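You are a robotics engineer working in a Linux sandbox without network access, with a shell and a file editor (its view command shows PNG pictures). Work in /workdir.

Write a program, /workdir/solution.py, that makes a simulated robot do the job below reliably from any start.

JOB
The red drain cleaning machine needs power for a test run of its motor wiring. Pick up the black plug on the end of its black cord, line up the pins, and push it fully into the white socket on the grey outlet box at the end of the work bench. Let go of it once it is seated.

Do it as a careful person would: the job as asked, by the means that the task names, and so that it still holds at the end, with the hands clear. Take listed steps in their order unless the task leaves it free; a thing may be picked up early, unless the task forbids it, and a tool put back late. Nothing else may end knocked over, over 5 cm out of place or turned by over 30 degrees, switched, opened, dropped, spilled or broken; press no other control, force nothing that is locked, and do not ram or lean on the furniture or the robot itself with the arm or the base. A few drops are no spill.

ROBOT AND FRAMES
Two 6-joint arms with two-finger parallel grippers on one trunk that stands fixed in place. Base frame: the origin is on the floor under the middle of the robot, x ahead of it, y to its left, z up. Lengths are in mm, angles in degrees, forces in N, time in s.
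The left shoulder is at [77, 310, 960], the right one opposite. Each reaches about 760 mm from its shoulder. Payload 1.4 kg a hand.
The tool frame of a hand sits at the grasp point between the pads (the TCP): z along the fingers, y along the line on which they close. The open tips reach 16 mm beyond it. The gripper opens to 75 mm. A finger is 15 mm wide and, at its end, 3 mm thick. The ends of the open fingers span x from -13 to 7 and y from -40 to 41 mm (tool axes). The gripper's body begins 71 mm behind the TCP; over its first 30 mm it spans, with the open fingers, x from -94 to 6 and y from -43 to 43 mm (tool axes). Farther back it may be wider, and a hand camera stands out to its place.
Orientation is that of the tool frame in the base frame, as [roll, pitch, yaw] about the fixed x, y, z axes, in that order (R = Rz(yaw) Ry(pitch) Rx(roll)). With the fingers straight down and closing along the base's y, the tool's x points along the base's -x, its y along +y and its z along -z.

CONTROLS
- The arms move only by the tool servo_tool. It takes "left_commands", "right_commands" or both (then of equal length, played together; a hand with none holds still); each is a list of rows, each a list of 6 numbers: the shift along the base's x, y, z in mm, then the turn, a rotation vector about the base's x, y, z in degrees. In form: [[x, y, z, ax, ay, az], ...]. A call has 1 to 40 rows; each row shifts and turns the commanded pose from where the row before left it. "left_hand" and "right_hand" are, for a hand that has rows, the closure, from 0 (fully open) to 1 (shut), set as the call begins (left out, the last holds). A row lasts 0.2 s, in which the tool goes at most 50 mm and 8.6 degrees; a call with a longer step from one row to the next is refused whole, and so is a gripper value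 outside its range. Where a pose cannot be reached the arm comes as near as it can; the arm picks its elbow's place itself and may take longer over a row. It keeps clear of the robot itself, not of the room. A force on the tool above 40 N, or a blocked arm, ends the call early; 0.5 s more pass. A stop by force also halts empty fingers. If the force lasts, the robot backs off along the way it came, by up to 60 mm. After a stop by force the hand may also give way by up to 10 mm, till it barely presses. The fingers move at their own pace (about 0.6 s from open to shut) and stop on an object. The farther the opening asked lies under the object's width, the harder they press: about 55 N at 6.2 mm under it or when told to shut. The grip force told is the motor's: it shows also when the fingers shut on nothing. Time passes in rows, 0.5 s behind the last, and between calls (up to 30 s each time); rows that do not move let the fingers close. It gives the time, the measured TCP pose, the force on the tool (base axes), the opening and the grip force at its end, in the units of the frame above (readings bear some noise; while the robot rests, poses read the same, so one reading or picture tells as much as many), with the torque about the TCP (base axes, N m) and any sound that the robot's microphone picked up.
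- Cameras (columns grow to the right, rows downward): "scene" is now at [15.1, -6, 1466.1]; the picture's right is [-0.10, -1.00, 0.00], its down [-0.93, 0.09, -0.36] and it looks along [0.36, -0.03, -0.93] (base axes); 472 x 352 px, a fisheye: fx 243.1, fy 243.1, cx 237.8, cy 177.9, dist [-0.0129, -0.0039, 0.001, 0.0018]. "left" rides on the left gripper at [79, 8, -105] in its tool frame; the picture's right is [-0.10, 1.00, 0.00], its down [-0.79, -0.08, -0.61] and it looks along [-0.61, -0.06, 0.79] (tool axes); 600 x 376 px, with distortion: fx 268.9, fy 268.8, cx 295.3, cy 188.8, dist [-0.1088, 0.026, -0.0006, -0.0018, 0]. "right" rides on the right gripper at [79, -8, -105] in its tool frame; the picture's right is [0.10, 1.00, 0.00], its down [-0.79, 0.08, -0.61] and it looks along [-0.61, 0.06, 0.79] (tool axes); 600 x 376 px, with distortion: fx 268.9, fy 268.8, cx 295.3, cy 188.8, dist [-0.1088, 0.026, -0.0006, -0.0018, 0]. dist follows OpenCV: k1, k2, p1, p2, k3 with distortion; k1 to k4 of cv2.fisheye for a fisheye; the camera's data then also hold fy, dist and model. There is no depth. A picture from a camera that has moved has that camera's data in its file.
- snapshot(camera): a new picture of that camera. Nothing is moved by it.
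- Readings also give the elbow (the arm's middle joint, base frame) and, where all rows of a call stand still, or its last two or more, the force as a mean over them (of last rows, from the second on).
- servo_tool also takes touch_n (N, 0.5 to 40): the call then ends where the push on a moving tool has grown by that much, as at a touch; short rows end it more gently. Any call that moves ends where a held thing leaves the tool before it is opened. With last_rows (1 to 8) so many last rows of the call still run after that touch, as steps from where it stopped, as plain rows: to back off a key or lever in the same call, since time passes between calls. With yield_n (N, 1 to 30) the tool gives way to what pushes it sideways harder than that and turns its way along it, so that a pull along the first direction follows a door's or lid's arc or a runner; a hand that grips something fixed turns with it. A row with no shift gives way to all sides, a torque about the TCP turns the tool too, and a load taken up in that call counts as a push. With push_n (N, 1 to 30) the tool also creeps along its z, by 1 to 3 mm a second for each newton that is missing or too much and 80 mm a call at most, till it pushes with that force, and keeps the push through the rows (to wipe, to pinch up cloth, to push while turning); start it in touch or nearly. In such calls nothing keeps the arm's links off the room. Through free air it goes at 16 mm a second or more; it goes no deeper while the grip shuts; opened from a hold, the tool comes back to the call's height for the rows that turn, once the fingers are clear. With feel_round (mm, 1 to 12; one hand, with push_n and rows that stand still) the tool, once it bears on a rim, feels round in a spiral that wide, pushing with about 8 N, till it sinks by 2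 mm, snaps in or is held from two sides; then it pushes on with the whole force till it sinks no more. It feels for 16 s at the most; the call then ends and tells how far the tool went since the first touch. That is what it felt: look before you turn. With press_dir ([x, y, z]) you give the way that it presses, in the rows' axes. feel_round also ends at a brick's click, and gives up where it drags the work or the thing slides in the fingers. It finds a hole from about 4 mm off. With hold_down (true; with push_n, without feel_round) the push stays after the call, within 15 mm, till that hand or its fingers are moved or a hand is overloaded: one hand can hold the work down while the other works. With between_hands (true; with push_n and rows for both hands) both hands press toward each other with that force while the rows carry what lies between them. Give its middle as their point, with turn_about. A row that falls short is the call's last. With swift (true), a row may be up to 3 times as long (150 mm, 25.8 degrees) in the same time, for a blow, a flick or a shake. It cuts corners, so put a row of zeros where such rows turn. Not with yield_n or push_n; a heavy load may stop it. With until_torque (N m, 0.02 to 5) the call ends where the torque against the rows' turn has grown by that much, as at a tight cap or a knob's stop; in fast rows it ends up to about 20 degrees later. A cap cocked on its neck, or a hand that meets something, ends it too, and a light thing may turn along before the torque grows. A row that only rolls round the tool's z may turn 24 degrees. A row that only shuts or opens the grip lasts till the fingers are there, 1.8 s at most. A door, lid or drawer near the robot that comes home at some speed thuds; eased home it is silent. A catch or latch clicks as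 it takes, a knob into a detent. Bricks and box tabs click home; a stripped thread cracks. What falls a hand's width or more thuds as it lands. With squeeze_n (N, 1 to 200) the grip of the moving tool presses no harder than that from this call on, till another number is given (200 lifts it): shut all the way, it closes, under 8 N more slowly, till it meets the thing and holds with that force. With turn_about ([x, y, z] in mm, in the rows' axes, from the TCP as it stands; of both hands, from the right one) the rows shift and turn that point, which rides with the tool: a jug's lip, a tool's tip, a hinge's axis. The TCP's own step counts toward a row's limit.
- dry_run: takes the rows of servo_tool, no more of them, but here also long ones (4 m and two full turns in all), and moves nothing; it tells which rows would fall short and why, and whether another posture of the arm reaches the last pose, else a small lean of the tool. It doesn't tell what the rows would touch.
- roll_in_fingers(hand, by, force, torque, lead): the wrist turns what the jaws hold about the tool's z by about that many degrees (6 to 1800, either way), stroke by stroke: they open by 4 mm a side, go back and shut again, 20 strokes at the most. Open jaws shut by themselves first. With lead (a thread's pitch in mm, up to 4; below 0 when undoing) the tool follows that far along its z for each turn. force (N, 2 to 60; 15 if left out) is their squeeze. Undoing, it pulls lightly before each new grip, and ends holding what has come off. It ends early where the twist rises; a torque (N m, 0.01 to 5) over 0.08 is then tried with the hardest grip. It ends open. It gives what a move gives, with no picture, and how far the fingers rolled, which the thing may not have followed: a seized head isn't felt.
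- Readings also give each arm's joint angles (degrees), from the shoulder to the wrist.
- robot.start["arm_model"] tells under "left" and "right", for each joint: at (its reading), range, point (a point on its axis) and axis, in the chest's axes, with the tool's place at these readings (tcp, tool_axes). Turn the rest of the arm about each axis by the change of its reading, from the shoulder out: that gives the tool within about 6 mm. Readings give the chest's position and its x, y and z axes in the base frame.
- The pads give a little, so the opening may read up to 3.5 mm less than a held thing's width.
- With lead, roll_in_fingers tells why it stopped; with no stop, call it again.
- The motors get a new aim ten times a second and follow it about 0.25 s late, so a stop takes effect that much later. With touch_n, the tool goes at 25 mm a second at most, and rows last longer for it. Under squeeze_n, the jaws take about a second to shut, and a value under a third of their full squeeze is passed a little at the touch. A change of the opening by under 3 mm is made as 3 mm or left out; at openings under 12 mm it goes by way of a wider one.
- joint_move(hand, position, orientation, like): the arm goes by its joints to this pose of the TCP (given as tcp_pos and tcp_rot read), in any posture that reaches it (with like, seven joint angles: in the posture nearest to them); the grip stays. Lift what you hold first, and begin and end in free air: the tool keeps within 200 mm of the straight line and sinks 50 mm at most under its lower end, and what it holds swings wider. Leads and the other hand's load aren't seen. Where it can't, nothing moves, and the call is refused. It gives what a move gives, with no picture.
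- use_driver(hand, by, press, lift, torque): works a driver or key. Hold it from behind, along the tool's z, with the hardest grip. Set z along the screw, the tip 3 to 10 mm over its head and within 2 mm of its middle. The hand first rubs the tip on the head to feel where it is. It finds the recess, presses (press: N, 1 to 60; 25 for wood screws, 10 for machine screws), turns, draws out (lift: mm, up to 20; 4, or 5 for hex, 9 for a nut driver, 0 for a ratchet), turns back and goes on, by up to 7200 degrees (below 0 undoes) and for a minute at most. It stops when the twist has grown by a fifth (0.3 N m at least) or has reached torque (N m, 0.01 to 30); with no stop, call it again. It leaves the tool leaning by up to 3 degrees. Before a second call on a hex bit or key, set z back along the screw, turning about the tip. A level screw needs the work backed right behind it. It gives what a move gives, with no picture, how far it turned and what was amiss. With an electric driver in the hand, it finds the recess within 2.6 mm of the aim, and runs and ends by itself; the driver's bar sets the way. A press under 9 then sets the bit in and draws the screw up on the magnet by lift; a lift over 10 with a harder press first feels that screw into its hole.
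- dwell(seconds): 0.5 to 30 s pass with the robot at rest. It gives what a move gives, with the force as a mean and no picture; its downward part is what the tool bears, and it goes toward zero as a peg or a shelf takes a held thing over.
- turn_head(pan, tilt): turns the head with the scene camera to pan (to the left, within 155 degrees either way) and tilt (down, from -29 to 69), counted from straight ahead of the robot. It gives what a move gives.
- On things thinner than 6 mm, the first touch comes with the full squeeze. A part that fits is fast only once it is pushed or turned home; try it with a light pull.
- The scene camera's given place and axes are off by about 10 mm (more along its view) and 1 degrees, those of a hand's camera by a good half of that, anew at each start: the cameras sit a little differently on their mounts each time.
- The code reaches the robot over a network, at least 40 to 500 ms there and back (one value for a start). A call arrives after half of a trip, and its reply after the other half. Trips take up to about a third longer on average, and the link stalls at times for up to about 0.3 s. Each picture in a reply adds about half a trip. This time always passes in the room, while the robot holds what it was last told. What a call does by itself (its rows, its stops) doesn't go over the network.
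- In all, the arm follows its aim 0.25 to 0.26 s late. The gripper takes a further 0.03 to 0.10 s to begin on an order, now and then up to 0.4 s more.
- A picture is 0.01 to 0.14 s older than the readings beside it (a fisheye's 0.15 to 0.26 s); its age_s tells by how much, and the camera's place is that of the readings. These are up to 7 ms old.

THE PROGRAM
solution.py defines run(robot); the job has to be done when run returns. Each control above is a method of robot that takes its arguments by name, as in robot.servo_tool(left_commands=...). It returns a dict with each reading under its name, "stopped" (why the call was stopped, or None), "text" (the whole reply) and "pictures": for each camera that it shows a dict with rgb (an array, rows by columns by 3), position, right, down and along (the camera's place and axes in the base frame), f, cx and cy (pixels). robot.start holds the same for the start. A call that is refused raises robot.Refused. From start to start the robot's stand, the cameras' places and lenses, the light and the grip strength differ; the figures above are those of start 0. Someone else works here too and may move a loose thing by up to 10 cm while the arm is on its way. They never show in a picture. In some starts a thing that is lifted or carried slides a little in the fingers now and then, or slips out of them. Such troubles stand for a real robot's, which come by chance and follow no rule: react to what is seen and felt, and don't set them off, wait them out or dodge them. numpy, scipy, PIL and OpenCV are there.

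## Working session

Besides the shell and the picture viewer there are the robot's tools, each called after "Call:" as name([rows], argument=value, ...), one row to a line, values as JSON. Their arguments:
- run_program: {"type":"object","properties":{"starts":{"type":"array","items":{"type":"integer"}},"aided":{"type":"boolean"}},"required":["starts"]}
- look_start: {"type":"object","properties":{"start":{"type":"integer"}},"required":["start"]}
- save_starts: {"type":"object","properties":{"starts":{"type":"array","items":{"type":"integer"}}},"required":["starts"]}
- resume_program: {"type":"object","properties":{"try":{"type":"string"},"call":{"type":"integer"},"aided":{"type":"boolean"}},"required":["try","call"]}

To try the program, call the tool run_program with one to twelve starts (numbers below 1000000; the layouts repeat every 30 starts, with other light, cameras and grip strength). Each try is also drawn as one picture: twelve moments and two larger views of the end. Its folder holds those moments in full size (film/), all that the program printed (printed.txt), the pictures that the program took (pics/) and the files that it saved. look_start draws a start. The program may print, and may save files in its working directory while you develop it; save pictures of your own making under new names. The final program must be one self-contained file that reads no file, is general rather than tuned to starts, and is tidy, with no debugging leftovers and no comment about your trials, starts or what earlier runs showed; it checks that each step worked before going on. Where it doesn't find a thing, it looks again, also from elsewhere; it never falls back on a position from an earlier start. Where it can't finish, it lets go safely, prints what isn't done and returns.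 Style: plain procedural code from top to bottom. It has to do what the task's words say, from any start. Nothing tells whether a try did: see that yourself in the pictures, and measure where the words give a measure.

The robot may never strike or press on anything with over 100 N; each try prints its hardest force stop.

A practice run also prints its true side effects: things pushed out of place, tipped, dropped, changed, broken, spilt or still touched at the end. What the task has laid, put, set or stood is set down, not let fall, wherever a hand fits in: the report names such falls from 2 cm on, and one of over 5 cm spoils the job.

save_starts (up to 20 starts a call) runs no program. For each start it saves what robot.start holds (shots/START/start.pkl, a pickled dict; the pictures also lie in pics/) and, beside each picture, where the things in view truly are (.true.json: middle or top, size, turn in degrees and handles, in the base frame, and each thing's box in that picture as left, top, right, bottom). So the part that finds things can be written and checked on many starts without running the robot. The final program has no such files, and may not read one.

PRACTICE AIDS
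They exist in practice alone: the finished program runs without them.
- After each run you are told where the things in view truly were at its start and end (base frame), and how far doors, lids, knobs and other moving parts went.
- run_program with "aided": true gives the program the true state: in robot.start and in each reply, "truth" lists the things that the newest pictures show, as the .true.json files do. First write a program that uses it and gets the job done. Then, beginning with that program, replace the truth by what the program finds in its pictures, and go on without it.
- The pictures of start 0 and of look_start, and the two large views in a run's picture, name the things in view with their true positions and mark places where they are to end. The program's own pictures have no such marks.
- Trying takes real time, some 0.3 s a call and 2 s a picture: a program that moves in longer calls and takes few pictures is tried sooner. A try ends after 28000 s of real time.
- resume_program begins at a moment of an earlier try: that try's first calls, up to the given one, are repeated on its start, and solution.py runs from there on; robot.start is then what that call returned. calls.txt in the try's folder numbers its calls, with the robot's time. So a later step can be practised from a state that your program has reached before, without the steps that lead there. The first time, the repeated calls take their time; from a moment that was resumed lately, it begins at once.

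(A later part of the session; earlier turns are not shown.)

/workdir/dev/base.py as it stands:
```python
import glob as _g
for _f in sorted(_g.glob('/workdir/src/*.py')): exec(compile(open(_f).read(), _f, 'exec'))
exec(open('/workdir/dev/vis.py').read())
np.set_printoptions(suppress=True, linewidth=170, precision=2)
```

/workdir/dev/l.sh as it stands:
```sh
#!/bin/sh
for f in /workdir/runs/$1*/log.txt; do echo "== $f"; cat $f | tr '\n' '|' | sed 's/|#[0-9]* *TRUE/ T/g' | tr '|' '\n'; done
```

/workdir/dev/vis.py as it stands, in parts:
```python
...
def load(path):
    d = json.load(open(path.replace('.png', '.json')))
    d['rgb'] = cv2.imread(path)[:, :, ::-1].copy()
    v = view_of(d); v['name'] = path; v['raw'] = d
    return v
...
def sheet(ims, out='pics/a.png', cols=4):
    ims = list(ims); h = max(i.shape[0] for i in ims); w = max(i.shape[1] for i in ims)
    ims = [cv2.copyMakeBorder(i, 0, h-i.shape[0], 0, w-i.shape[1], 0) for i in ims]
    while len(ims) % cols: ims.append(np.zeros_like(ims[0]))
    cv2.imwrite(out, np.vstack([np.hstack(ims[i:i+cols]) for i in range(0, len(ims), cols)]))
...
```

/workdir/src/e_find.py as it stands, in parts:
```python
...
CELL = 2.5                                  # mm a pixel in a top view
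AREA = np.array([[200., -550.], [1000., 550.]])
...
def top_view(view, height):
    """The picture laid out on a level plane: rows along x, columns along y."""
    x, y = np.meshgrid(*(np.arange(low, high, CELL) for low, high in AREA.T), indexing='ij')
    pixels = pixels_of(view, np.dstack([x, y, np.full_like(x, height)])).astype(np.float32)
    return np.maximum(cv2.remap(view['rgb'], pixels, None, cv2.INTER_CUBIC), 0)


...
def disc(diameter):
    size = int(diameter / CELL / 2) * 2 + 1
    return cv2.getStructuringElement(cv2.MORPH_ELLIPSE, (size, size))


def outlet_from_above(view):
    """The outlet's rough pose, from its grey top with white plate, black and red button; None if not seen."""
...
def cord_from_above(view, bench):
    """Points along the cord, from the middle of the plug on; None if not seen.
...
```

Call:
run_program(starts=[18,19,20,21,22,23,24,25,26,27,28,29], aided=true)

```text
start 18: the program ran to its end; ended at 112 s after 80 calls; force stops 0; side effects: none; picture: runs/037_start18/film.png
truly, at the start (base frame, mm): machine plug middle [605.0, 117.0, 772.0], turned 135.0 degrees; bench outlet middle [549.0, -94.0, 806.0], turned -135.0 degrees; outlet test button middle [569.0, -114.0, 808.0], slid to -0.0 (shut 0.0, open 2.0); outlet reset button middle [581.0, -125.0, 808.0], slid to -0.0 (shut 0.0, open 2.0)
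truly, at the end (base frame, mm): machine plug middle [549.0, -94.0, 834.0], turned -133.0 degrees; bench outlet middle [549.0, -94.0, 806.0], turned -135.0 degrees; outlet reset button middle [581.0, -125.0, 808.0], slid to -0.0 (shut 0.0, open 2.0); outlet test button middle [569.0, -114.0, 808.0], slid to -0.0 (shut 0.0, open 2.0)
truly, parts that move: outlet test button slides from 0 (shut) to 2 (open) mm: -0 at the start, -0 to -0 on the way, -0 at the end; outlet reset button slides from 0 (shut) to 2 (open) mm: -0 at the start, -0 to -0 on the way, -0 at the end; new motor pulley turns from 0 (shut) to 360 (open) degrees: 0 at the start, 0 to 0 on the way, 0 at the end; new motor hose barb turns from 0 (shut) to 3 (open) degrees: -0 at the start, -0 to -0 on the way, -0 at the end; new motor reset button slides from 0 (shut) to 3 (open) mm: -0 at the start, -0 to -0 on the way, -0 at the end; new motor direction switch turns from -24 (shut) to 24 (open) degrees: -0 at the start, -0 to -0 on the way, -0 at the end; new motor cord locknut turns from 0 (shut) to 3 (open) degrees: 0 at the start, 0 to 0 on the way, 0 at the end
The plug is seated in the socket.

start 19: the program ran to its end; ended at 111 s after 80 calls; force stops 0; side effects: none; picture: runs/037_start19/film.png
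truly, at the start (base frame, mm): machine plug middle [570.0, 82.0, 772.0], turned 135.0 degrees; bench outlet middle [514.0, -129.0, 806.0], turned -135.0 degrees; outlet test button middle [534.0, -149.0, 808.0], slid to -0.0 (shut 0.0, open 2.0); outlet reset button middle [545.0, -160.0, 808.0], slid to -0.0 (shut 0.0, open 2.0)
truly, at the end (base frame, mm): machine plug middle [514.0, -129.0, 834.0], turned -133.0 degrees; bench outlet middle [514.0, -129.0, 806.0], turned -135.0 degrees; outlet test button middle [534.0, -149.0, 808.0], slid to -0.0 (shut 0.0, open 2.0)
truly, parts that move: outlet test button slides from 0 (shut) to 2 (open) mm: -0 at the start, -0 to -0 on the way, -0 at the end; outlet reset button slides from 0 (shut) to 2 (open) mm: -0 at the start, -0 to -0 on the way, -0 at the end; new motor pulley turns from 0 (shut) to 360 (open) degrees: 0 at the start, 0 to 0 on the way, 0 at the end; new motor hose barb turns from 0 (shut) to 3 (open) degrees: -0 at the start, -0 to -0 on the way, -0 at the end; new motor direction switch turns from -24 (shut) to 24 (open) degrees: -0 at the start, -0 to -0 on the way, -0 at the end; new motor reset button slides from 0 (shut) to 3 (open) mm: -0 at the start, -0 to -0 on the way, -0 at the end; new motor cord locknut turns from 0 (shut) to 3 (open) degrees: 0 at the start, 0 to 0 on the way, 0 at the end
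The plug is seated in the socket.

start 20: the program ran to its end; ended at 164 s after 111 calls; force stops 0; side effects: none; picture: runs/037_start20/film.png
truly, at the start (base frame, mm): machine plug middle [605.0, 118.0, 772.0], turned 135.0 degrees; bench outlet middle [549.0, -94.0, 806.0], turned -135.0 degrees; outlet test button middle [569.0, -114.0, 808.0], slid to -0.0 (shut 0.0, open 2.0); outlet reset button middle [581.0, -125.0, 808.0], slid to -0.0 (shut 0.0, open 2.0)
truly, at the end (base frame, mm): machine plug middle [549.0, -94.0, 834.0], turned -134.0 degrees; bench outlet middle [549.0, -94.0, 806.0], turned -135.0 degrees; outlet reset button middle [581.0, -125.0, 808.0], slid to -0.0 (shut 0.0, open 2.0); outlet test button middle [569.0, -114.0, 808.0], slid to -0.0 (shut 0.0, open 2.0)
truly, parts that move: outlet test button slides from 0 (shut) to 2 (open) mm: -0 at the start, -0 to -0 on the way, -0 at the end; outlet reset button slides from 0 (shut) to 2 (open) mm: -0 at the start, -0 to -0 on the way, -0 at the end; new motor pulley turns from 0 (shut) to 360 (open) degrees: 0 at the start, 0 to 0 on the way, 0 at the end; new motor hose barb turns from 0 (shut) to 3 (open) degrees: -0 at the start, -0 to -0 on the way, -0 at the end; new motor direction switch turns from -24 (shut) to 24 (open) degrees: -0 at the start, -0 to -0 on the way, -0 at the end; new motor reset button slides from 0 (shut) to 3 (open) mm: -0 at the start, -0 to -0 on the way, -0 at the end; new motor cord locknut turns from 0 (shut) to 3 (open) degrees: 0 at the start, 0 to 0 on the way, 0 at the end
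The plug is seated in the socket.

start 21: the program ran to its end; ended at 130 s after 87 calls; force stops 0; side effects: none; picture: runs/037_start21/film.png
truly, at the start (base frame, mm): machine plug middle [570.0, 82.0, 772.0], turned 135.0 degrees; bench outlet middle [514.0, -129.0, 806.0], turned -135.0 degrees; outlet test button middle [534.0, -149.0, 808.0], slid to -0.0 (shut 0.0, open 2.0); outlet reset button middle [545.0, -160.0, 808.0], slid to -0.0 (shut 0.0, open 2.0)
truly, at the end (base frame, mm): machine plug middle [514.0, -129.0, 834.0], turned -135.0 degrees; bench outlet middle [514.0, -129.0, 806.0], turned -135.0 degrees; outlet reset button middle [545.0, -160.0, 808.0], slid to -0.0 (shut 0.0, open 2.0); outlet test button middle [534.0, -149.0, 808.0], slid to -0.0 (shut 0.0, open 2.0)
truly, parts that move: outlet test button slides from 0 (shut) to 2 (open) mm: -0 at the start, -0 to -0 on the way, -0 at the end; outlet reset button slides from 0 (shut) to 2 (open) mm: -0 at the start, -0 to -0 on the way, -0 at the end; new motor pulley turns from 0 (shut) to 360 (open) degrees: 0 at the start, 0 to 0 on the way, 0 at the end; new motor direction switch turns from -24 (shut) to 24 (open) degrees: -0 at the start, -0 to -0 on the way, -0 at the end; new motor hose barb turns from 0 (shut) to 3 (open) degrees: -0 at the start, -0 to -0 on the way, -0 at the end; new motor reset button slides from 0 (shut) to 3 (open) mm: -0 at the start, -0 to -0 on the way, -0 at the end; new motor cord locknut turns from 0 (shut) to 3 (open) degrees: 0 at the start, 0 to 0 on the way, 0 at the end
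The plug is seated in the socket.

start 22: the program ran to its end; ended at 149 s after 111 calls; force stops 0; side effects: none; picture: runs/037_start22/film.png
truly, at the start (base frame, mm): machine plug middle [605.0, 118.0, 772.0], turned 135.0 degrees; bench outlet middle [549.0, -94.0, 806.0], turned -135.0 degrees; outlet test button middle [569.0, -114.0, 808.0], slid to -0.0 (shut 0.0, open 2.0); outlet reset button middle [581.0, -125.0, 808.0], slid to -0.0 (shut 0.0, open 2.0)
truly, at the end (base frame, mm): machine plug middle [549.0, -94.0, 834.0], turned -135.0 degrees; bench outlet middle [549.0, -94.0, 806.0], turned -135.0 degrees; outlet reset button middle [581.0, -125.0, 808.0], slid to -0.0 (shut 0.0, open 2.0)
truly, parts that move: outlet test button slides from 0 (shut) to 2 (open) mm: -0 at the start, -0 to -0 on the way, -0 at the end; outlet reset button slides from 0 (shut) to 2 (open) mm: -0 at the start, -0 to -0 on the way, -0 at the end; new motor pulley turns from 0 (shut) to 360 (open) degrees: 0 at the start, 0 to 0 on the way, 0 at the end; new motor hose barb turns from 0 (shut) to 3 (open) degrees: -0 at the start, -0 to -0 on the way, -0 at the end; new motor reset button slides from 0 (shut) to 3 (open) mm: -0 at the start, -0 to -0 on the way, -0 at the end; new motor direction switch turns from -24 (shut) to 24 (open) degrees: -0 at the start, -0 to -0 on the way, -0 at the end; new motor cord locknut turns from 0 (shut) to 3 (open) degrees: 0 at the start, 0 to 0 on the way, 0 at the end
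The plug is seated in the socket.

start 23: the program ran to its end; ended at 117 s after 89 calls; force stops 0; side effects: none; picture: runs/037_start23/film.png
truly, at the start (base frame, mm): machine plug middle [570.0, 82.0, 772.0], turned 135.0 degrees; bench outlet middle [514.0, -129.0, 806.0], turned -135.0 degrees; outlet test button middle [534.0, -149.0, 808.0], slid to -0.0 (shut 0.0, open 2.0); outlet reset button middle [545.0, -160.0, 808.0], slid to -0.0 (shut 0.0, open 2.0)
truly, at the end (base frame, mm): machine plug middle [514.0, -129.0, 834.0], turned -132.0 degrees; bench outlet middle [514.0, -129.0, 806.0], turned -135.0 degrees; outlet reset button middle [545.0, -160.0, 808.0], slid to -0.0 (shut 0.0, open 2.0); outlet test button middle [534.0, -149.0, 808.0], slid to -0.0 (shut 0.0, open 2.0)
truly, parts that move: outlet test button slides from 0 (shut) to 2 (open) mm: -0 at the start, -0 to -0 on the way, -0 at the end; outlet reset button slides from 0 (shut) to 2 (open) mm: -0 at the start, -0 to -0 on the way, -0 at the end; new motor pulley turns from 0 (shut) to 360 (open) degrees: 0 at the start, 0 to 0 on the way, 0 at the end; new motor hose barb turns from 0 (shut) to 3 (open) degrees: -0 at the start, -0 to -0 on the way, -0 at the end; new motor direction switch turns from -24 (shut) to 24 (open) degrees: -0 at the start, -0 to -0 on the way, -0 at the end; new motor reset button slides from 0 (shut) to 3 (open) mm: -0 at the start, -0 to -0 on the way, -0 at the end; new motor cord locknut turns from 0 (shut) to 3 (open) degrees: 0 at the start, 0 to 0 on the way, 0 at the end
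The plug is seated in the socket.

start 24: the program ran to its end; ended at 125 s after 86 calls; force stops 0; side effects: none; picture: runs/037_start24/film.png
truly, at the start (base frame, mm): machine plug middle [605.0, 117.0, 772.0], turned 135.0 degrees; bench outlet middle [549.0, -94.0, 806.0], turned -135.0 degrees; outlet test button middle [569.0, -114.0, 808.0], slid to -0.0 (shut 0.0, open 2.0); outlet reset button middle [581.0, -125.0, 808.0], slid to -0.0 (shut 0.0, open 2.0)
truly, at the end (base frame, mm): machine plug middle [549.0, -94.0, 834.0], turned -134.0 degrees; bench outlet middle [549.0, -94.0, 806.0], turned -135.0 degrees; outlet reset button middle [581.0, -125.0, 808.0], slid to -0.0 (shut 0.0, open 2.0); outlet test button middle [569.0, -114.0, 808.0], slid to -0.0 (shut 0.0, open 2.0)
truly, parts that move: outlet test button slides from 0 (shut) to 2 (open) mm: -0 at the start, -0 to -0 on the way, -0 at the end; outlet reset button slides from 0 (shut) to 2 (open) mm: -0 at the start, -0 to -0 on the way, -0 at the end; new motor pulley turns from 0 (shut) to 360 (open) degrees: 0 at the start, 0 to 0 on the way, 0 at the end; new motor hose barb turns from 0 (shut) to 3 (open) degrees: -0 at the start, -0 to -0 on the way, -0 at the end; new motor reset button slides from 0 (shut) to 3 (open) mm: -0 at the start, -0 to -0 on the way, -0 at the end; new motor direction switch turns from -24 (shut) to 24 (open) degrees: -0 at the start, -0 to -0 on the way, -0 at the end; new motor cord locknut turns from 0 (shut) to 3 (open) degrees: 0 at the start, 0 to 0 on the way, 0 at the end
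The plug is seated in the socket.

start 25: the program ran to its end; ended at 44 s after 28 calls; force stops 0; side effects: none; picture: runs/037_start25/film.png
truly, at the start (base frame, mm): machine plug middle [605.0, 117.0, 772.0], turned 135.0 degrees; bench outlet middle [549.0, -94.0, 806.0], turned -135.0 degrees; outlet test button middle [569.0, -114.0, 808.0], slid to -0.0 (shut 0.0, open 2.0); outlet reset button middle [581.0, -125.0, 808.0], slid to -0.0 (shut 0.0, open 2.0)
truly, at the end (base frame, mm): machine plug middle [605.0, 117.0, 772.0], turned 135.0 degrees; bench outlet middle [549.0, -94.0, 806.0], turned -135.0 degrees; outlet reset button middle [581.0, -125.0, 808.0], slid to -0.0 (shut 0.0, open 2.0); outlet test button middle [569.0, -114.0, 808.0], slid to -0.0 (shut 0.0, open 2.0)
truly, parts that move: outlet test button slides from 0 (shut) to 2 (open) mm: -0 at the start, -0 to -0 on the way, -0 at the end; outlet reset button slides from 0 (shut) to 2 (open) mm: -0 at the start, -0 to -0 on the way, -0 at the end; new motor pulley turns from 0 (shut) to 360 (open) degrees: 0 at the start, 0 to 0 on the way, 0 at the end
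The plug is not in the socket: the cord could not be picked up.

start 26: the program ran to its end; ended at 412 s after 349 calls; force stops 0; side effects: none; picture: runs/037_start26/film.png
truly, at the start (base frame, mm): machine plug middle [605.0, 118.0, 772.0], turned 135.0 degrees; bench outlet middle [549.0, -94.0, 806.0], turned -135.0 degrees; outlet test button middle [569.0, -114.0, 808.0], slid to -0.0 (shut 0.0, open 2.0); outlet reset button middle [581.0, -125.0, 808.0], slid to -0.0 (shut 0.0, open 2.0)
truly, at the end (base frame, mm): machine plug middle [549.0, -94.0, 834.0], turned -133.0 degrees; bench outlet middle [549.0, -94.0, 806.0], turned -135.0 degrees; outlet reset button middle [581.0, -125.0, 808.0], slid to -0.0 (shut 0.0, open 2.0); outlet test button middle [569.0, -114.0, 808.0], slid to -0.0 (shut 0.0, open 2.0)
truly, parts that move: outlet test button slides from 0 (shut) to 2 (open) mm: -0 at the start, -0 to -0 on the way, -0 at the end; outlet reset button slides from 0 (shut) to 2 (open) mm: -0 at the start, -0 to -0 on the way, -0 at the end; new motor pulley turns from 0 (shut) to 360 (open) degrees: 0 at the start, 0 to 0 on the way, 0 at the end; new motor hose barb turns from 0 (shut) to 3 (open) degrees: -0 at the start, -0 to -0 on the way, -0 at the end; new motor direction switch turns from -24 (shut) to 24 (open) degrees: -0 at the start, -0 to -0 on the way, -0 at the end; new motor cord locknut turns from 0 (shut) to 3 (open) degrees: 0 at the start, 0 to 0 on the way, 0 at the end
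The plug is seated in the socket.

start 27: the program ran to its end; ended at 299 s after 201 calls; force stops 0; side effects: none; picture: runs/037_start27/film.png
truly, at the start (base frame, mm): machine plug middle [605.0, 118.0, 772.0], turned 135.0 degrees; bench outlet middle [549.0, -94.0, 806.0], turned -135.0 degrees; outlet test button middle [569.0, -114.0, 808.0], slid to -0.0 (shut 0.0, open 2.0); outlet reset button middle [581.0, -125.0, 808.0], slid to -0.0 (shut 0.0, open 2.0)
truly, at the end (base frame, mm): machine plug middle [549.0, -94.0, 834.0], turned -134.0 degrees; bench outlet middle [549.0, -94.0, 806.0], turned -135.0 degrees; outlet reset button middle [581.0, -125.0, 808.0], slid to -0.0 (shut 0.0, open 2.0); outlet test button middle [569.0, -114.0, 808.0], slid to -0.0 (shut 0.0, open 2.0)
truly, parts that move: outlet test button slides from 0 (shut) to 2 (open) mm: -0 at the start, -0 to -0 on the way, -0 at the end; outlet reset button slides from 0 (shut) to 2 (open) mm: -0 at the start, -0 to -0 on the way, -0 at the end; new motor pulley turns from 0 (shut) to 360 (open) degrees: 0 at the start, 0 to 0 on the way, 0 at the end; new motor hose barb turns from 0 (shut) to 3 (open) degrees: -0 at the start, -0 to -0 on the way, -0 at the end; new motor reset button slides from 0 (shut) to 3 (open) mm: -0 at the start, -0 to -0 on the way, -0 at the end; new motor direction switch turns from -24 (shut) to 24 (open) degrees: -0 at the start, -0 to -0 on the way, -0 at the end; new motor cord locknut turns from 0 (shut) to 3 (open) degrees: 0 at the start, 0 to 0 on the way, 0 at the end
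The plug is seated in the socket.

start 28: the program ran to its end; ended at 24 s after 17 calls; force stops 0; side effects: none; picture: runs/037_start28/film.png
truly, at the start (base frame, mm): machine plug middle [605.0, 118.0, 772.0], turned 135.0 degrees; bench outlet middle [549.0, -94.0, 806.0], turned -135.0 degrees; outlet test button middle [569.0, -114.0, 808.0], slid to -0.0 (shut 0.0, open 2.0); outlet reset button middle [581.0, -125.0, 808.0], slid to -0.0 (shut 0.0, open 2.0)
truly, at the end (base frame, mm): machine plug middle [605.0, 118.0, 772.0], turned 135.0 degrees; bench outlet middle [549.0, -94.0, 806.0], turned -135.0 degrees; outlet reset button middle [581.0, -125.0, 808.0], slid to -0.0 (shut 0.0, open 2.0); outlet test button middle [569.0, -114.0, 808.0], slid to -0.0 (shut 0.0, open 2.0)
truly, parts that move: outlet test button slides from 0 (shut) to 2 (open) mm: -0 at the start, -0 to -0 on the way, -0 at the end; outlet reset button slides from 0 (shut) to 2 (open) mm: -0 at the start, -0 to -0 on the way, -0 at the end
The plug is not in the socket: the cord could not be picked up.

start 29: the program ran to its end; ended at 155 s after 88 calls; force stops 0; side effects: none; picture: runs/037_start29/film.png
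truly, at the start (base frame, mm): machine plug middle [605.0, 118.0, 772.0], turned 135.0 degrees; bench outlet middle [549.0, -94.0, 806.0], turned -135.0 degrees; outlet test button middle [569.0, -114.0, 808.0], slid to -0.0 (shut 0.0, open 2.0); outlet reset button middle [581.0, -125.0, 808.0], slid to -0.0 (shut 0.0, open 2.0)
truly, at the end (base frame, mm): machine plug middle [549.0, -94.0, 834.0], turned -135.0 degrees; bench outlet middle [549.0, -94.0, 806.0], turned -135.0 degrees; outlet test button middle [569.0, -114.0, 808.0], slid to -0.0 (shut 0.0, open 2.0); outlet reset button middle [581.0, -125.0, 808.0], slid to -0.0 (shut 0.0, open 2.0)
truly, parts that move: outlet test button slides from 0 (shut) to 2 (open) mm: -0 at the start, -0 to -0 on the way, -0 at the end; outlet reset button slides from 0 (shut) to 2 (open) mm: -0 at the start, -0 to -0 on the way, -0 at the end; new motor pulley turns from 0 (shut) to 360 (open) degrees: 0 at the start, 0 to 0 on the way, 0 at the end; new motor hose barb turns from 0 (shut) to 3 (open) degrees: -0 at the start, -0 to -0 on the way, -0 at the end; new motor reset button slides from 0 (shut) to 3 (open) mm: -0 at the start, -0 to -0 on the way, -0 at the end; new motor direction switch turns from -24 (shut) to 24 (open) degrees: -0 at the start, -0 to -0 on the way, -0 at the end; new motor cord locknut turns from 0 (shut) to 3 (open) degrees: 0 at the start, 0 to 0 on the way, 0 at the end
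The plug is seated in the socket.
```

```bash
cd /workdir; dev/l.sh 037_start25; dev/l.sh 037_start28; for s in 18 19 20 21 22 23 24 26 27 29; do echo "$s: $(dev/l.sh 037_start$s | grep -o 'dish [a-z]* [^T]*' | tr '\n' ' ' | sed 's/dish //g; s/\.00//g; s/\.0//g' | cut -c1-330)"; done; for s in 18 19 20 21 22 23 24 26 27 29; do echo "$s: $(dev/l.sh 037_start$s | grep pushed | sed 's/.*F/F/' | tr '\n' ' '| cut -c1-900)"; done
```

```text
== /workdir/runs/037_start25/log.txt
#9 bench plug 0.40 [0.0,0.0,0.0] T  [-188.8,109.6,62.0] 135.00 90
#13 aside 30.00 0.23
#13 the cord could not be picked up 75.00 44.90 T  [-188.8,109.6,62.0] 135.00 90
#22 bench plug 0.41 [0.0,0.0,0.0] T  [-188.8,109.6,62.0] 135.00 90
#24 aside 30.00 0.27
#24 the cord could not be picked up 75.00 44.90 T  [-188.8,109.6,62.0] 135.00 90 T end [-188.8,109.6,62.0] 135.00 90
== /workdir/runs/037_start28/log.txt
#8 the cord could not be picked up 74.90 74.90 T  [-189.5,110.3,62.0] 135.00 90
#14 the cord could not be picked up 74.90 74.90 T  [-189.5,110.3,62.0] 135.00 90 T end [-189.5,110.3,62.0] 135.00 90
18: hung [757, 311, 777] -135 0 offered [757, 311, 777] -135 0 taken [757, 311, 777] -135 0 carried [757, 311, 777] -135 0 carried [757, 311, 777] -135 0 carried [757, 311, 777] -135 0 
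19: hung [721, 276, 777] -135 0 offered [721, 276, 777] -135 1 taken [720, 276, 777] -136 0 carried [716, 269, 777] -150 0 carried [716, 269, 777] -150 0 carried [716, 269, 777] -150 0 
20: hung [757, 311, 777] -135 0 offered [756, 311, 777] -136 1 taken [755, 311, 777] -137 1 carried [755, 310, 777] -139 0 carried [755, 310, 777] -139 0 carried [755, 310, 777] -139 0 
21: hung [721, 276, 777] -135 0 offered [721, 276, 777] -135 1 taken [721, 276, 777] -135 1 carried [716, 271, 777] -147 0 carried [716, 271, 777] -147 0 carried [716, 271, 777] -147 0 
22: hung [757, 311, 777] -135 0 offered [756, 312, 777] -135 1 taken [756, 312, 777] -135 1 carried [756, 311, 777] -135 0 carried [756, 311, 777] -135 0 carried [756, 311, 777] -135 0 
23: hung [721, 276, 777] -135 0 offered [721, 276, 777] -135 0 taken [721, 276, 777] -135 0 carried [718, 271, 777] -145 0 carried [718, 271, 777] -145 0 carried [718, 271, 777] -145 0 
24: hung [757, 311, 777] -135 0 offered [756, 312, 778] -135 1 taken [756, 312, 778] -135 1 carried [751, 305, 777] -149 0 carried [751, 305, 777] -149 0 carried [751, 305, 777] -149 0 
26: hung [757, 311, 777] -135 0 offered [756, 313, 779] -134 4 taken [756, 313, 779] -134 4 carried [755, 310, 777] -138 0 carried [755, 310, 777] -138 0 carried [755, 310, 777] -138 0 hung [755, 310, 777] -138 0 offered [755, 310, 777] -138 0 taken [755, 310, 777] -138 0 carried [755, 310, 777] -138 0 carried [755, 310, 777] -138 0
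27: hung [757, 311, 777] -135 0 offered [757, 311, 777] -135 0 taken [756, 311, 777] -135 0 carried [756, 311, 777] -135 0 carried [756, 311, 777] -135 0 carried [756, 311, 777] -135 0 
29: hung [757, 311, 777] -135 0 offered [756, 311, 777] -135 0 taken [756, 311, 777] -136 0 carried [751, 305, 777] -149 0 carried [751, 305, 777] -149 0 carried [751, 305, 777] -149 0 
18: F [-1.4,10.0,-4.2]  ['heard: snap'] T  [0.0,0.0,0.0] -133.00 0 
19: F [-1.4,3.1,-1.9]  ['heard: snap'] T  [0.0,0.0,0.0] -133.00 0 
20: F [-2.2,3.7,-2.3]   T  [-2.8,0.0,-1.0] -133.00 5 F [0.8,12.7,-3.1]  ['heard: snap'] T  [-0.7,-0.7,0.0] -134.00 1 
21: F [-2.7,5.4,-1.9]  ['heard: snap'] T  [0.0,0.0,0.0] -135.00 0 
22: F [-2.2,2.8,-1.9]   T  [-3.5,0.7,0.0] -135.00 0 F [-1.6,2.5,-1.6]  ['heard: snap'] T  [0.0,0.0,0.0] -135.00 0 
23: F [-1.8,5.2,-1.9]  ['heard: snap'] T  [0.7,-0.7,0.0] -132.00 1 
24: F [-2.7,4.5,-1.3]  ['heard: snap'] T  [-0.7,-0.7,0.0] -134.00 1 
26: F [-2.8,8.4,-2.8]   T  [-3.5,0.7,0.0] -132.00 1 F [-2.7,4.5,-2.1]   T  [-3.5,-0.7,0.0] -133.00 1 F [-3.2,3.2,-2.8]   T  [-4.2,2.8,0.0] -133.00 0 F [-3.3,-0.9,-1.4]   T  [-5.7,0.0,0.0] -132.00 1 F [-3.7,2.1,-2.0]   T  [-0.7,-0.7,-2.0] -133.00 0 F [-2.0,4.9,-2.5]   T  [-3.5,0.7,0.0] -133.00 0 F [-2.0,5.8,-0.9]   T  [-4.2,0.0,0.0] -132.00 0 F [-1.6,5.1,-3.4]   T  [-2.8,2.8,0.0] -132.00 1 F [-1.6,13.3,-6.6]  ['heard: snap'] T  [-0.7,-0.7,0.0] -133.00 1 
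27: F [-2.7,1.4,0.0]   T  [-2.8,1.4,0.0] -134.00 0 F [-2.8,0.1,-0.3]   T  [-3.5,0.7,0.0] -134.00 0 F [-2.0,2.4,-0.6]   T  [-3.5,2.1,0.0] -134.00 1 F [-1.4,-0.3,-0.9]   T  [-2.8,-2.8,-1.0] -134.00 1 F [-1.1,9.3,-3.0]  ['heard: snap'] T  [0.0,0.0,0.0] -134.00 0 
29: F [-2.0,4.9,-2.5]  ['heard: snap'] T  [0.0,0.0,0.0] -135.00 0 
```

```bash
cd /workdir; cat dev/vis.py; ls runs/037_start25/pics runs/037_start28/pics; cat runs/037_start28/calls.txt | cut -c1-200
```

```text
import json, glob, sys, os, pickle
def load(path):
    d = json.load(open(path.replace('.png', '.json')))
    d['rgb'] = cv2.imread(path)[:, :, ::-1].copy()
    v = view_of(d); v['name'] = path; v['raw'] = d
    return v
def draw(view, items, size=150, scale=4, at=None, label=''):
    outs = [outline(view, s, p) for s, p in items]
    px = np.vstack([o[1] for o in outs]) if outs else np.zeros((0, 2))
    c = np.array(at if at is not None else ((px.min(0)+px.max(0))/2 if len(px) else view['centre']), float)
    if size is None: size = int(max(60, (px.max(0)-px.min(0)).max()*1.25)); scale = 450/size
    o = np.round(c-size/2)
    M = np.array([[scale, 0, -o[0]*scale], [0, scale, -o[1]*scale]])
    im = cv2.warpAffine(np.ascontiguousarray((255*(view['rgb'][:, :, ::-1]/255)**0.75).astype(np.uint8)), M, (int(round(size*scale)),)*2, flags=cv2.INTER_CUBIC)
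    cols = [(0, 255, 0), (255, 0, 0), (255, 0, 255), (0, 0, 255), (255, 255, 0)]
    for ot in outs:
        for p, w in zip(ot[1], ot[3]): cv2.circle(im, tuple(int(x) for x in np.round((p-o)*scale*16)), 16, cols[w], -1, cv2.LINE_AA, 4)
    cv2.putText(im, '/'.join(view['name'].split('/')[-3::2])[:-4]+' '+label, (4, 16), 0, 0.45, (0, 255, 255), 1)
    return im
def sheet(ims, out='pics/a.png', cols=4):
    ims = list(ims); h = max(i.shape[0] for i in ims); w = max(i.shape[1] for i in ims)
    ims = [cv2.copyMakeBorder(i, 0, h-i.shape[0], 0, w-i.shape[1], 0) for i in ims]
    while len(ims) % cols: ims.append(np.zeros_like(ims[0]))
    cv2.imwrite(out, np.vstack([np.hstack(ims[i:i+cols]) for i in range(0, len(ims), cols)]))
def pnp(view, X, uv, guess):
    from scipy.optimize import least_squares
    r = least_squares(lambda d: np.append((pixels_of(view, placed(nudged(guess, d), X))-uv).ravel(), d*0.02), np.zeros(6))
    return nudged(guess, r.x)
def fit_shape(views, poses, make, params, names, sig, spread, iters=8, reach=(4, 3, 2, 2, 2, 2, 2, 2, 2, 2, 2, 2), guesses=None):
    """joint refinement of shape parameters and per-view poses"""
    params = dict(params); p0 = np.array([params[n] for n in names]); K = len(names)
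    for it in range(iters):
        shape = make(params); H = np.diag(1/np.array(sig, float)**2); g = -H@(np.array([params[n] for n in names])-p0); res = []
        alts = [make({**params, n: params[n]+0.1}) for n in names]
        for i, v in enumerate(views):
            gs = guesses[i] if guesses else poses[i]
            poses[i], share = fit([v], shape, gs, spread, reaches=(reach[it],)*2, start=poses[i])
            pts, px, nr, ways, wt = outline(v, shape, poses[i]); off, clear = edges_near(v, px, nr, ways, reach[it])
            Jp = np.array([100*((pixels_of(v, placed(nudged(poses[i], d), pts))-px)*nr).sum(1) for d in 0.01*np.eye(6)]).T
            # support function change of the owning part
            sup = lambda sh: np.array([(pixels_of(v, placed(poses[i], q['points']))@nr.T).max(0) for q in sh])
            own = np.array([np.abs((pts@q['planes'][:, :3].T+q['planes'][:, 3]).max(1))+1e3*(ways != q['way']) for q in shape]).argmin(0)
            s0 = sup(shape); Js = np.array([10*(sup(a)-s0)[own, np.arange(len(own))] for a in alts]).T
            w = clear*wt/(1+(off/(0.4*reach[it]))**2)**2
            A = Jp.T*w@Jp+np.diag(1/np.array(spread, float)**2); B = Jp.T*w@Js
            of = chain(inverse(gs), poses[i]); gone = np.append(of[0], turn_of(of[1]))
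            H += Js.T*w@Js-B.T@np.linalg.solve(A, B); g += Js.T*w@off-B.T@np.linalg.solve(A, Jp.T*w@off-gone/np.array(spread, float)**2); res.append(share)
        d = np.linalg.solve(H, g)
        for n, x in zip(names, d): params[n] += x
    print('shares', np.round(res, 2)); sd = np.sqrt(np.diag(np.linalg.inv(H)))
    print({n: round(float(params[n]), 2) for n in params}); print(dict(zip(names, sd.round(2).tolist())))
    return params, poses
runs/037_start25/pics:
000_left.json
000_left.png
000_right.json
000_right.png
000_scene.json
000_scene.png
002_left.json
002_left.png
003_right.json
003_right.png
007_scene.json
007_scene.png
011_right.json
011_right.png
015_right.json
015_right.png
022_scene.json
022_scene.png
027_right.json
027_right.png
029_right.json
029_right.png
035_scene.json
035_scene.png

runs/037_start28/pics:
000_left.json
000_left.png
000_right.json
000_right.png
000_scene.json
000_scene.png
002_left.json
002_left.png
003_right.json
003_right.png
007_scene.json
007_scene.png
009_scene.json
009_scene.png
014_scene.json
014_scene.png
016_scene.json
016_scene.png
019_scene.json
019_scene.png
1 2.7 s servo_tool
2 3.0 s snapshot
3 3.8 s snapshot
4 5.4 s servo_tool
5 7.1 s turn_head
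6 7.4 s snapshot
7 9.9 s turn_head
8 10.2 s snapshot
9 12.8 s servo_tool
10 14.4 s servo_tool
11 15.9 s turn_head
12 16.3 s snapshot
13 18.7 s turn_head
14 19.0 s snapshot
15 21.6 s servo_tool
16 23.0 s servo_tool
17 23.3 s snapshot
```

```bash
cd /workdir; cat > dev/m22.py <<'E'
exec(open('/workdir/dev/replay.py').read())
ims=[]
for f in ['037_start25/pics/007_scene','037_start28/pics/007_scene','037_start28/pics/009_scene']:
    v=load('runs/%s.png'%f); o=outlet_from_above(v); c=cord_from_above(v,760.)
    print(f,None if o is None else o[0], None if c is None else (c[0],c[56]))
    top=top_view(v,765)[::-1,::-1,::-1]; top=np.ascontiguousarray((255*(np.clip(top,0,255)/255)**0.7).astype(np.uint8)); top=cv2.resize(top,None,fx=1.5,fy=1.5)
    if c is not None:
        for p in c[::2]:
            q=(AREA[1]-p[:2])/CELL*1.5; cv2.circle(top,(int(q[1]),int(q[0])),1,(0,255,0),-1)
    ims.append(top)
for f in ['011_right','015_right']:
    ims.append(cv2.imread('runs/037_start25/pics/%s.png'%f))
sheet(ims,cols=3)
E
python3 dev/m22.py
```

```text
037_start25/pics/007_scene [ 570.8  -114.72  807.3 ] (array([630. ,  92.5, 764. ]), array([531.74, 117.06, 764.  ]))
037_start28/pics/007_scene [535.47 -76.16 807.3 ] None
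037_start28/pics/009_scene [532.46 -72.   807.3 ] (array([ 987.5, -505. ,  764. ]), array([1323.05, -502.19,  764.  ]))
```

View /workdir/pics/a.png

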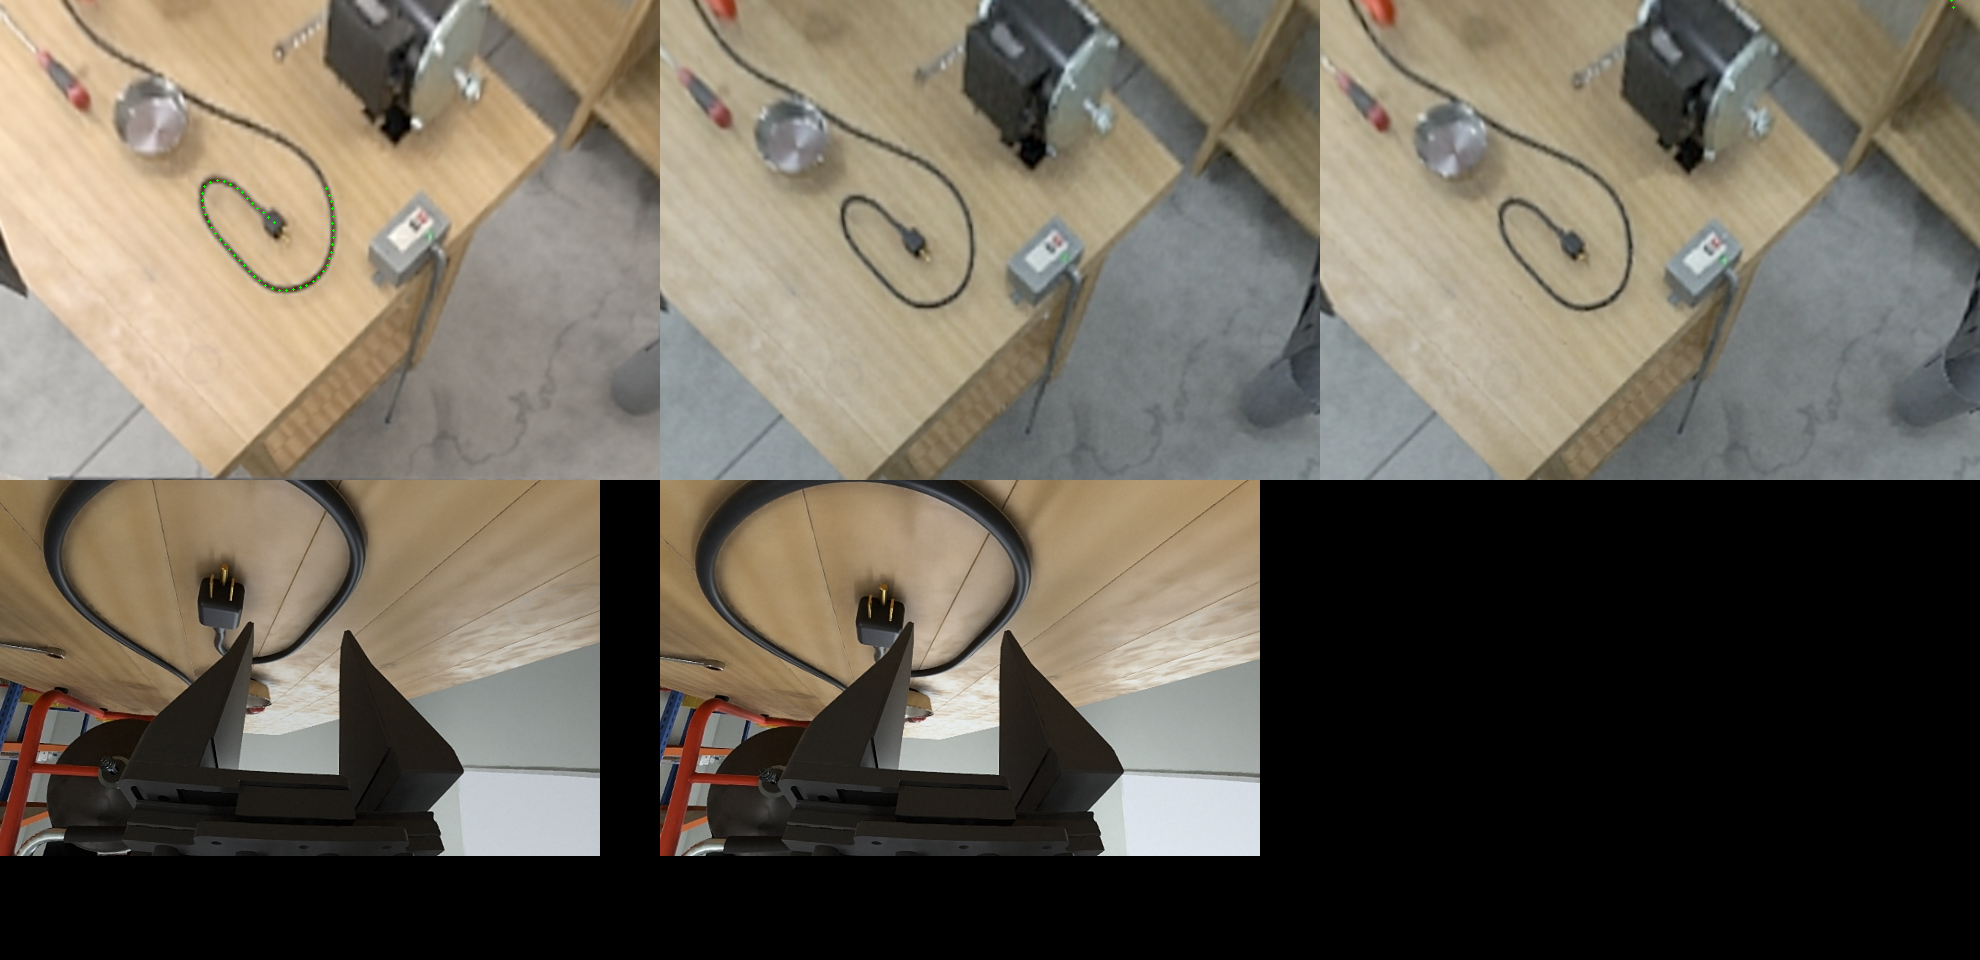

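```bash
cd /workdir; cat dev/m19.py; cat > dev/m23.py <<'E'
exec(open('/workdir/dev/replay.py').read())
fs=sorted(glob.glob('shots/*/pics/000_scene.png'))+[sorted(glob.glob(d+'/pics/*scene.png'))[1] for d in sorted(glob.glob('runs/03[47]*'))]
for f in fs:
    v=load(f); top=top_view(v,765); light=top.mean(2); w=(top[...,0]-top[...,2])/(light+15)
    ground = cv2.morphologyEx(cv2.medianBlur(light, 5), cv2.MORPH_CLOSE, disc(70))
    dark = 1 - light / (cv2.blur(ground, (9, 9)) + 5)
    sel=np.zeros(w.shape,bool); sel[120:190,230:300]=True
    print(f[-32:], np.round(np.percentile(w[light>0],[20,50,70,80,90]),2), 'wood',np.round(np.percentile(w[sel&(dark<.2)],[5,50]),2),'dark',np.round(np.percentile(w[sel&(dark>.5)],[20,50]),2) if (sel&(dark>.5)).any() else None)
E
python3 dev/m23.py
```

```text
exec(open('dev/replay.py').read())
import time
ims=[]
for run,calls,rc in (('033_start0',(25,27,29,32),22),('033_start0',(70,72,75,78),70),('033_start0',(186,188,192),186),('033_start1',(64,66),64),('033_start1',(80,82),80)):
    st,S=shots(run); C={s['call']:s for s in S}
    v=view_at(st,C[calls[0]]); tool = tool_pose(st, 'right'); arch = (tool[0], frame(-UP, -tool[1][:, 2]))
    guess = chain(arch, (np.array([-95., -25., 70.]), turned([0, 0, 8]) @ turned([0, 40, 0])))
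    p,sh=locate(v,PLUG,guess,[60, 50, 60, 5, 30, 6], 130,range(-40, 41, 10), (0.85, 1, 1.15)); say(run,'first',sh)
    for c in calls:
        v=view_at(st,C[c]); t=time.time()
        p,sh=twisted_plug(v,p,range(-165,181,15) if c==calls[0] else (-15,0,15))
        tr=true_rel(C[c]); say(c,sh,B.T@(placed(p,[0,0,-27])-C[c]['truth']['bench outlet']['centre']-[0,0,28]),turn_of(B.T@p[1]),azimuth_of(p[1][:,0])+135,'T',*tr,'m',margin('left',chain(p,GRIP)),time.time()-t)
        ims.append(draw(v,[(PLUG,p)],size=130,scale=2.7,label='%.2f'%sh))
print('\n'.join(OUT)); sheet(ims,cols=5)
shots/0/pics/000_scene.png [0.02 0.18 0.42 0.46 0.51] wood [0.39 0.46] dark [0.23 0.43]
shots/1/pics/000_scene.png [0.05 0.14 0.38 0.46 0.54] wood [0.36 0.49] dark [0.07 0.21]
shots/10/pics/000_scene.png [0.14 0.2  0.45 0.53 0.59] wood [0.11 0.56] dark [0.13 0.2 ]
shots/11/pics/000_scene.png [-0.    0.08  0.32  0.4   0.47] wood [0.33 0.42] dark [-0.01  0.12]
shots/12/pics/000_scene.png [0.12 0.2  0.46 0.53 0.59] wood [0.1  0.54] dark [0.12 0.21]
shots/13/pics/000_scene.png [0.01 0.08 0.32 0.41 0.49] wood [0.35 0.44] dark [0.01 0.2 ]
shots/14/pics/000_scene.png [-0.07 -0.01  0.28  0.34  0.4 ] wood [0.26 0.36] dark [-0.08  0.1 ]
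shots/15/pics/000_scene.png [0.04 0.11 0.35 0.45 0.53] wood [0.39 0.47] dark [0.31 0.46]
shots/16/pics/000_scene.png [0.04 0.35 0.45 0.49 0.54] wood [0.39 0.47] dark [0.18 0.42]
shots/17/pics/000_scene.png [0.13 0.22 0.45 0.53 0.59] wood [0.11 0.53] dark [0.13 0.19]
shots/18/pics/000_scene.png [0.02 0.05 0.1  0.32 0.43] wood [-0.06  0.02] dark [0.01 0.06]
shots/19/pics/000_scene.png [-0.01  0.26  0.38  0.42  0.47] wood [0.34 0.41] dark [0.16 0.35]
shots/2/pics/000_scene.png [0.11 0.18 0.26 0.48 0.57] wood [0.06 0.14] dark [0.1  0.13]
shots/20/pics/000_scene.png [0.   0.26 0.39 0.43 0.47] wood [0.36 0.43] dark [0.2 0.4]
shots/21/pics/000_scene.png [0.12 0.38 0.48 0.53 0.58] wood [0.43 0.52] dark [0.28 0.5 ]
shots/22/pics/000_scene.png [-0.03  0.11  0.33  0.39  0.44] wood [0.33 0.39] dark [0.15 0.36]
shots/23/pics/000_scene.png [-0.04  0.05  0.31  0.38  0.43] wood [0.27 0.39] dark [-0.05  0.01]
shots/24/pics/000_scene.png [-0.    0.07  0.33  0.43  0.49] wood [0.35 0.44] dark [0.04 0.36]
shots/25/pics/000_scene.png [0.02 0.1  0.34 0.44 0.52] wood [0.32 0.45] dark [0.02 0.2 ]
shots/26/pics/000_scene.png [0.04 0.11 0.37 0.46 0.52] wood [0.39 0.48] dark [0.04 0.31]
shots/27/pics/000_scene.png [-0.05  0.02  0.25  0.34  0.42] wood [0.29 0.39] dark [-0.05  0.11]
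shots/28/pics/000_scene.png [-0.11  0.16  0.28  0.32  0.39] wood [0.23 0.31] dark [0.12 0.24]
shots/29/pics/000_scene.png [0.03 0.09 0.35 0.44 0.5 ] wood [0.29 0.46] dark [0.02 0.18]
shots/3/pics/000_scene.png [0.08 0.36 0.49 0.52 0.56] wood [0.44 0.52] dark [0.29 0.51]
shots/4/pics/000_scene.png [-0.    0.07  0.29  0.38  0.46] wood [-0.05  0.41] dark [-0.01  0.12]
shots/5/pics/000_scene.png [-0.01  0.07  0.29  0.37  0.44] wood [0.3  0.39] dark [-0.04  0.03]
shots/6/pics/000_scene.png [0.02 0.29 0.4  0.44 0.49] wood [0.35 0.42] dark [0.15 0.37]
shots/7/pics/000_scene.png [0.01 0.1  0.38 0.43 0.48] wood [0.38 0.45] dark [0.22 0.44]
shots/8/pics/000_scene.png [0.06 0.29 0.43 0.48 0.53] wood [0.41 0.47] dark [0.22 0.45]
shots/9/pics/000_scene.png [0.12 0.38 0.5  0.55 0.62] wood [0.45 0.53] dark [0.27 0.54]
ns/034_start0/pics/007_scene.png [0.09 0.37 0.45 0.49 0.53] wood [0.4  0.46] dark [0.23 0.45]
ns/034_start1/pics/007_scene.png [0.14 0.41 0.5  0.54 0.58] wood [0.41 0.49] dark [0.14 0.41]
s/034_start14/pics/007_scene.png [-0.02  0.3   0.37  0.41  0.45] wood [0.3  0.36] dark [0.06 0.29]
s/034_start15/pics/007_scene.png [0.12 0.38 0.48 0.52 0.56] wood [0.39 0.48] dark [0.28 0.45]
s/034_start16/pics/007_scene.png [0.11 0.39 0.48 0.52 0.56] wood [0.39 0.47] dark [0.17 0.39]
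s/034_start17/pics/007_scene.png [0.2  0.45 0.54 0.58 0.63] wood [0.45 0.54] dark [0.29 0.54]
ns/034_start2/pics/007_scene.png [0.2  0.49 0.56 0.59 0.63] wood [0.49 0.56] dark [0.32 0.56]
ns/034_start7/pics/007_scene.png [0.08 0.35 0.44 0.48 0.53] wood [0.39 0.45] dark [0.23 0.44]
s/037_start18/pics/007_scene.png [0.08 0.36 0.45 0.49 0.54] wood [0.38 0.46] dark [0.23 0.43]
s/037_start19/pics/007_scene.png [0.04 0.32 0.41 0.45 0.49] wood [0.34 0.41] dark [0.17 0.36]
s/037_start20/pics/007_scene.png [0.04 0.33 0.41 0.45 0.5 ] wood [0.36 0.42] dark [0.17 0.37]
s/037_start21/pics/007_scene.png [0.17 0.45 0.53 0.57 0.61] wood [0.44 0.52] dark [0.25 0.49]
s/037_start22/pics/007_scene.png [0.03 0.3  0.4  0.44 0.48] wood [0.33 0.4 ] dark [0.12 0.36]
s/037_start23/pics/007_scene.png [0.02 0.3  0.39 0.42 0.46] wood [0.31 0.38] dark [0.07 0.3 ]
s/037_start24/pics/007_scene.png [0.08 0.35 0.44 0.48 0.52] wood [0.36 0.44] dark [0.18 0.39]
s/037_start25/pics/007_scene.png [0.1  0.35 0.45 0.49 0.54] wood [0.38 0.45] dark [0.2 0.4]
s/037_start26/pics/007_scene.png [0.11 0.39 0.48 0.52 0.56] wood [0.41 0.48] dark [0.24 0.46]
s/037_start27/pics/007_scene.png [0.01 0.28 0.37 0.41 0.46] wood [0.33 0.38] dark [0.1  0.33]
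s/037_start28/pics/007_scene.png [-0.07  0.22  0.31  0.35  0.4 ] wood [0.24 0.31] dark [0.08 0.23]
s/037_start29/pics/007_scene.png [0.09 0.37 0.46 0.5  0.54] wood [0.38 0.46] dark [0.21 0.42]
```

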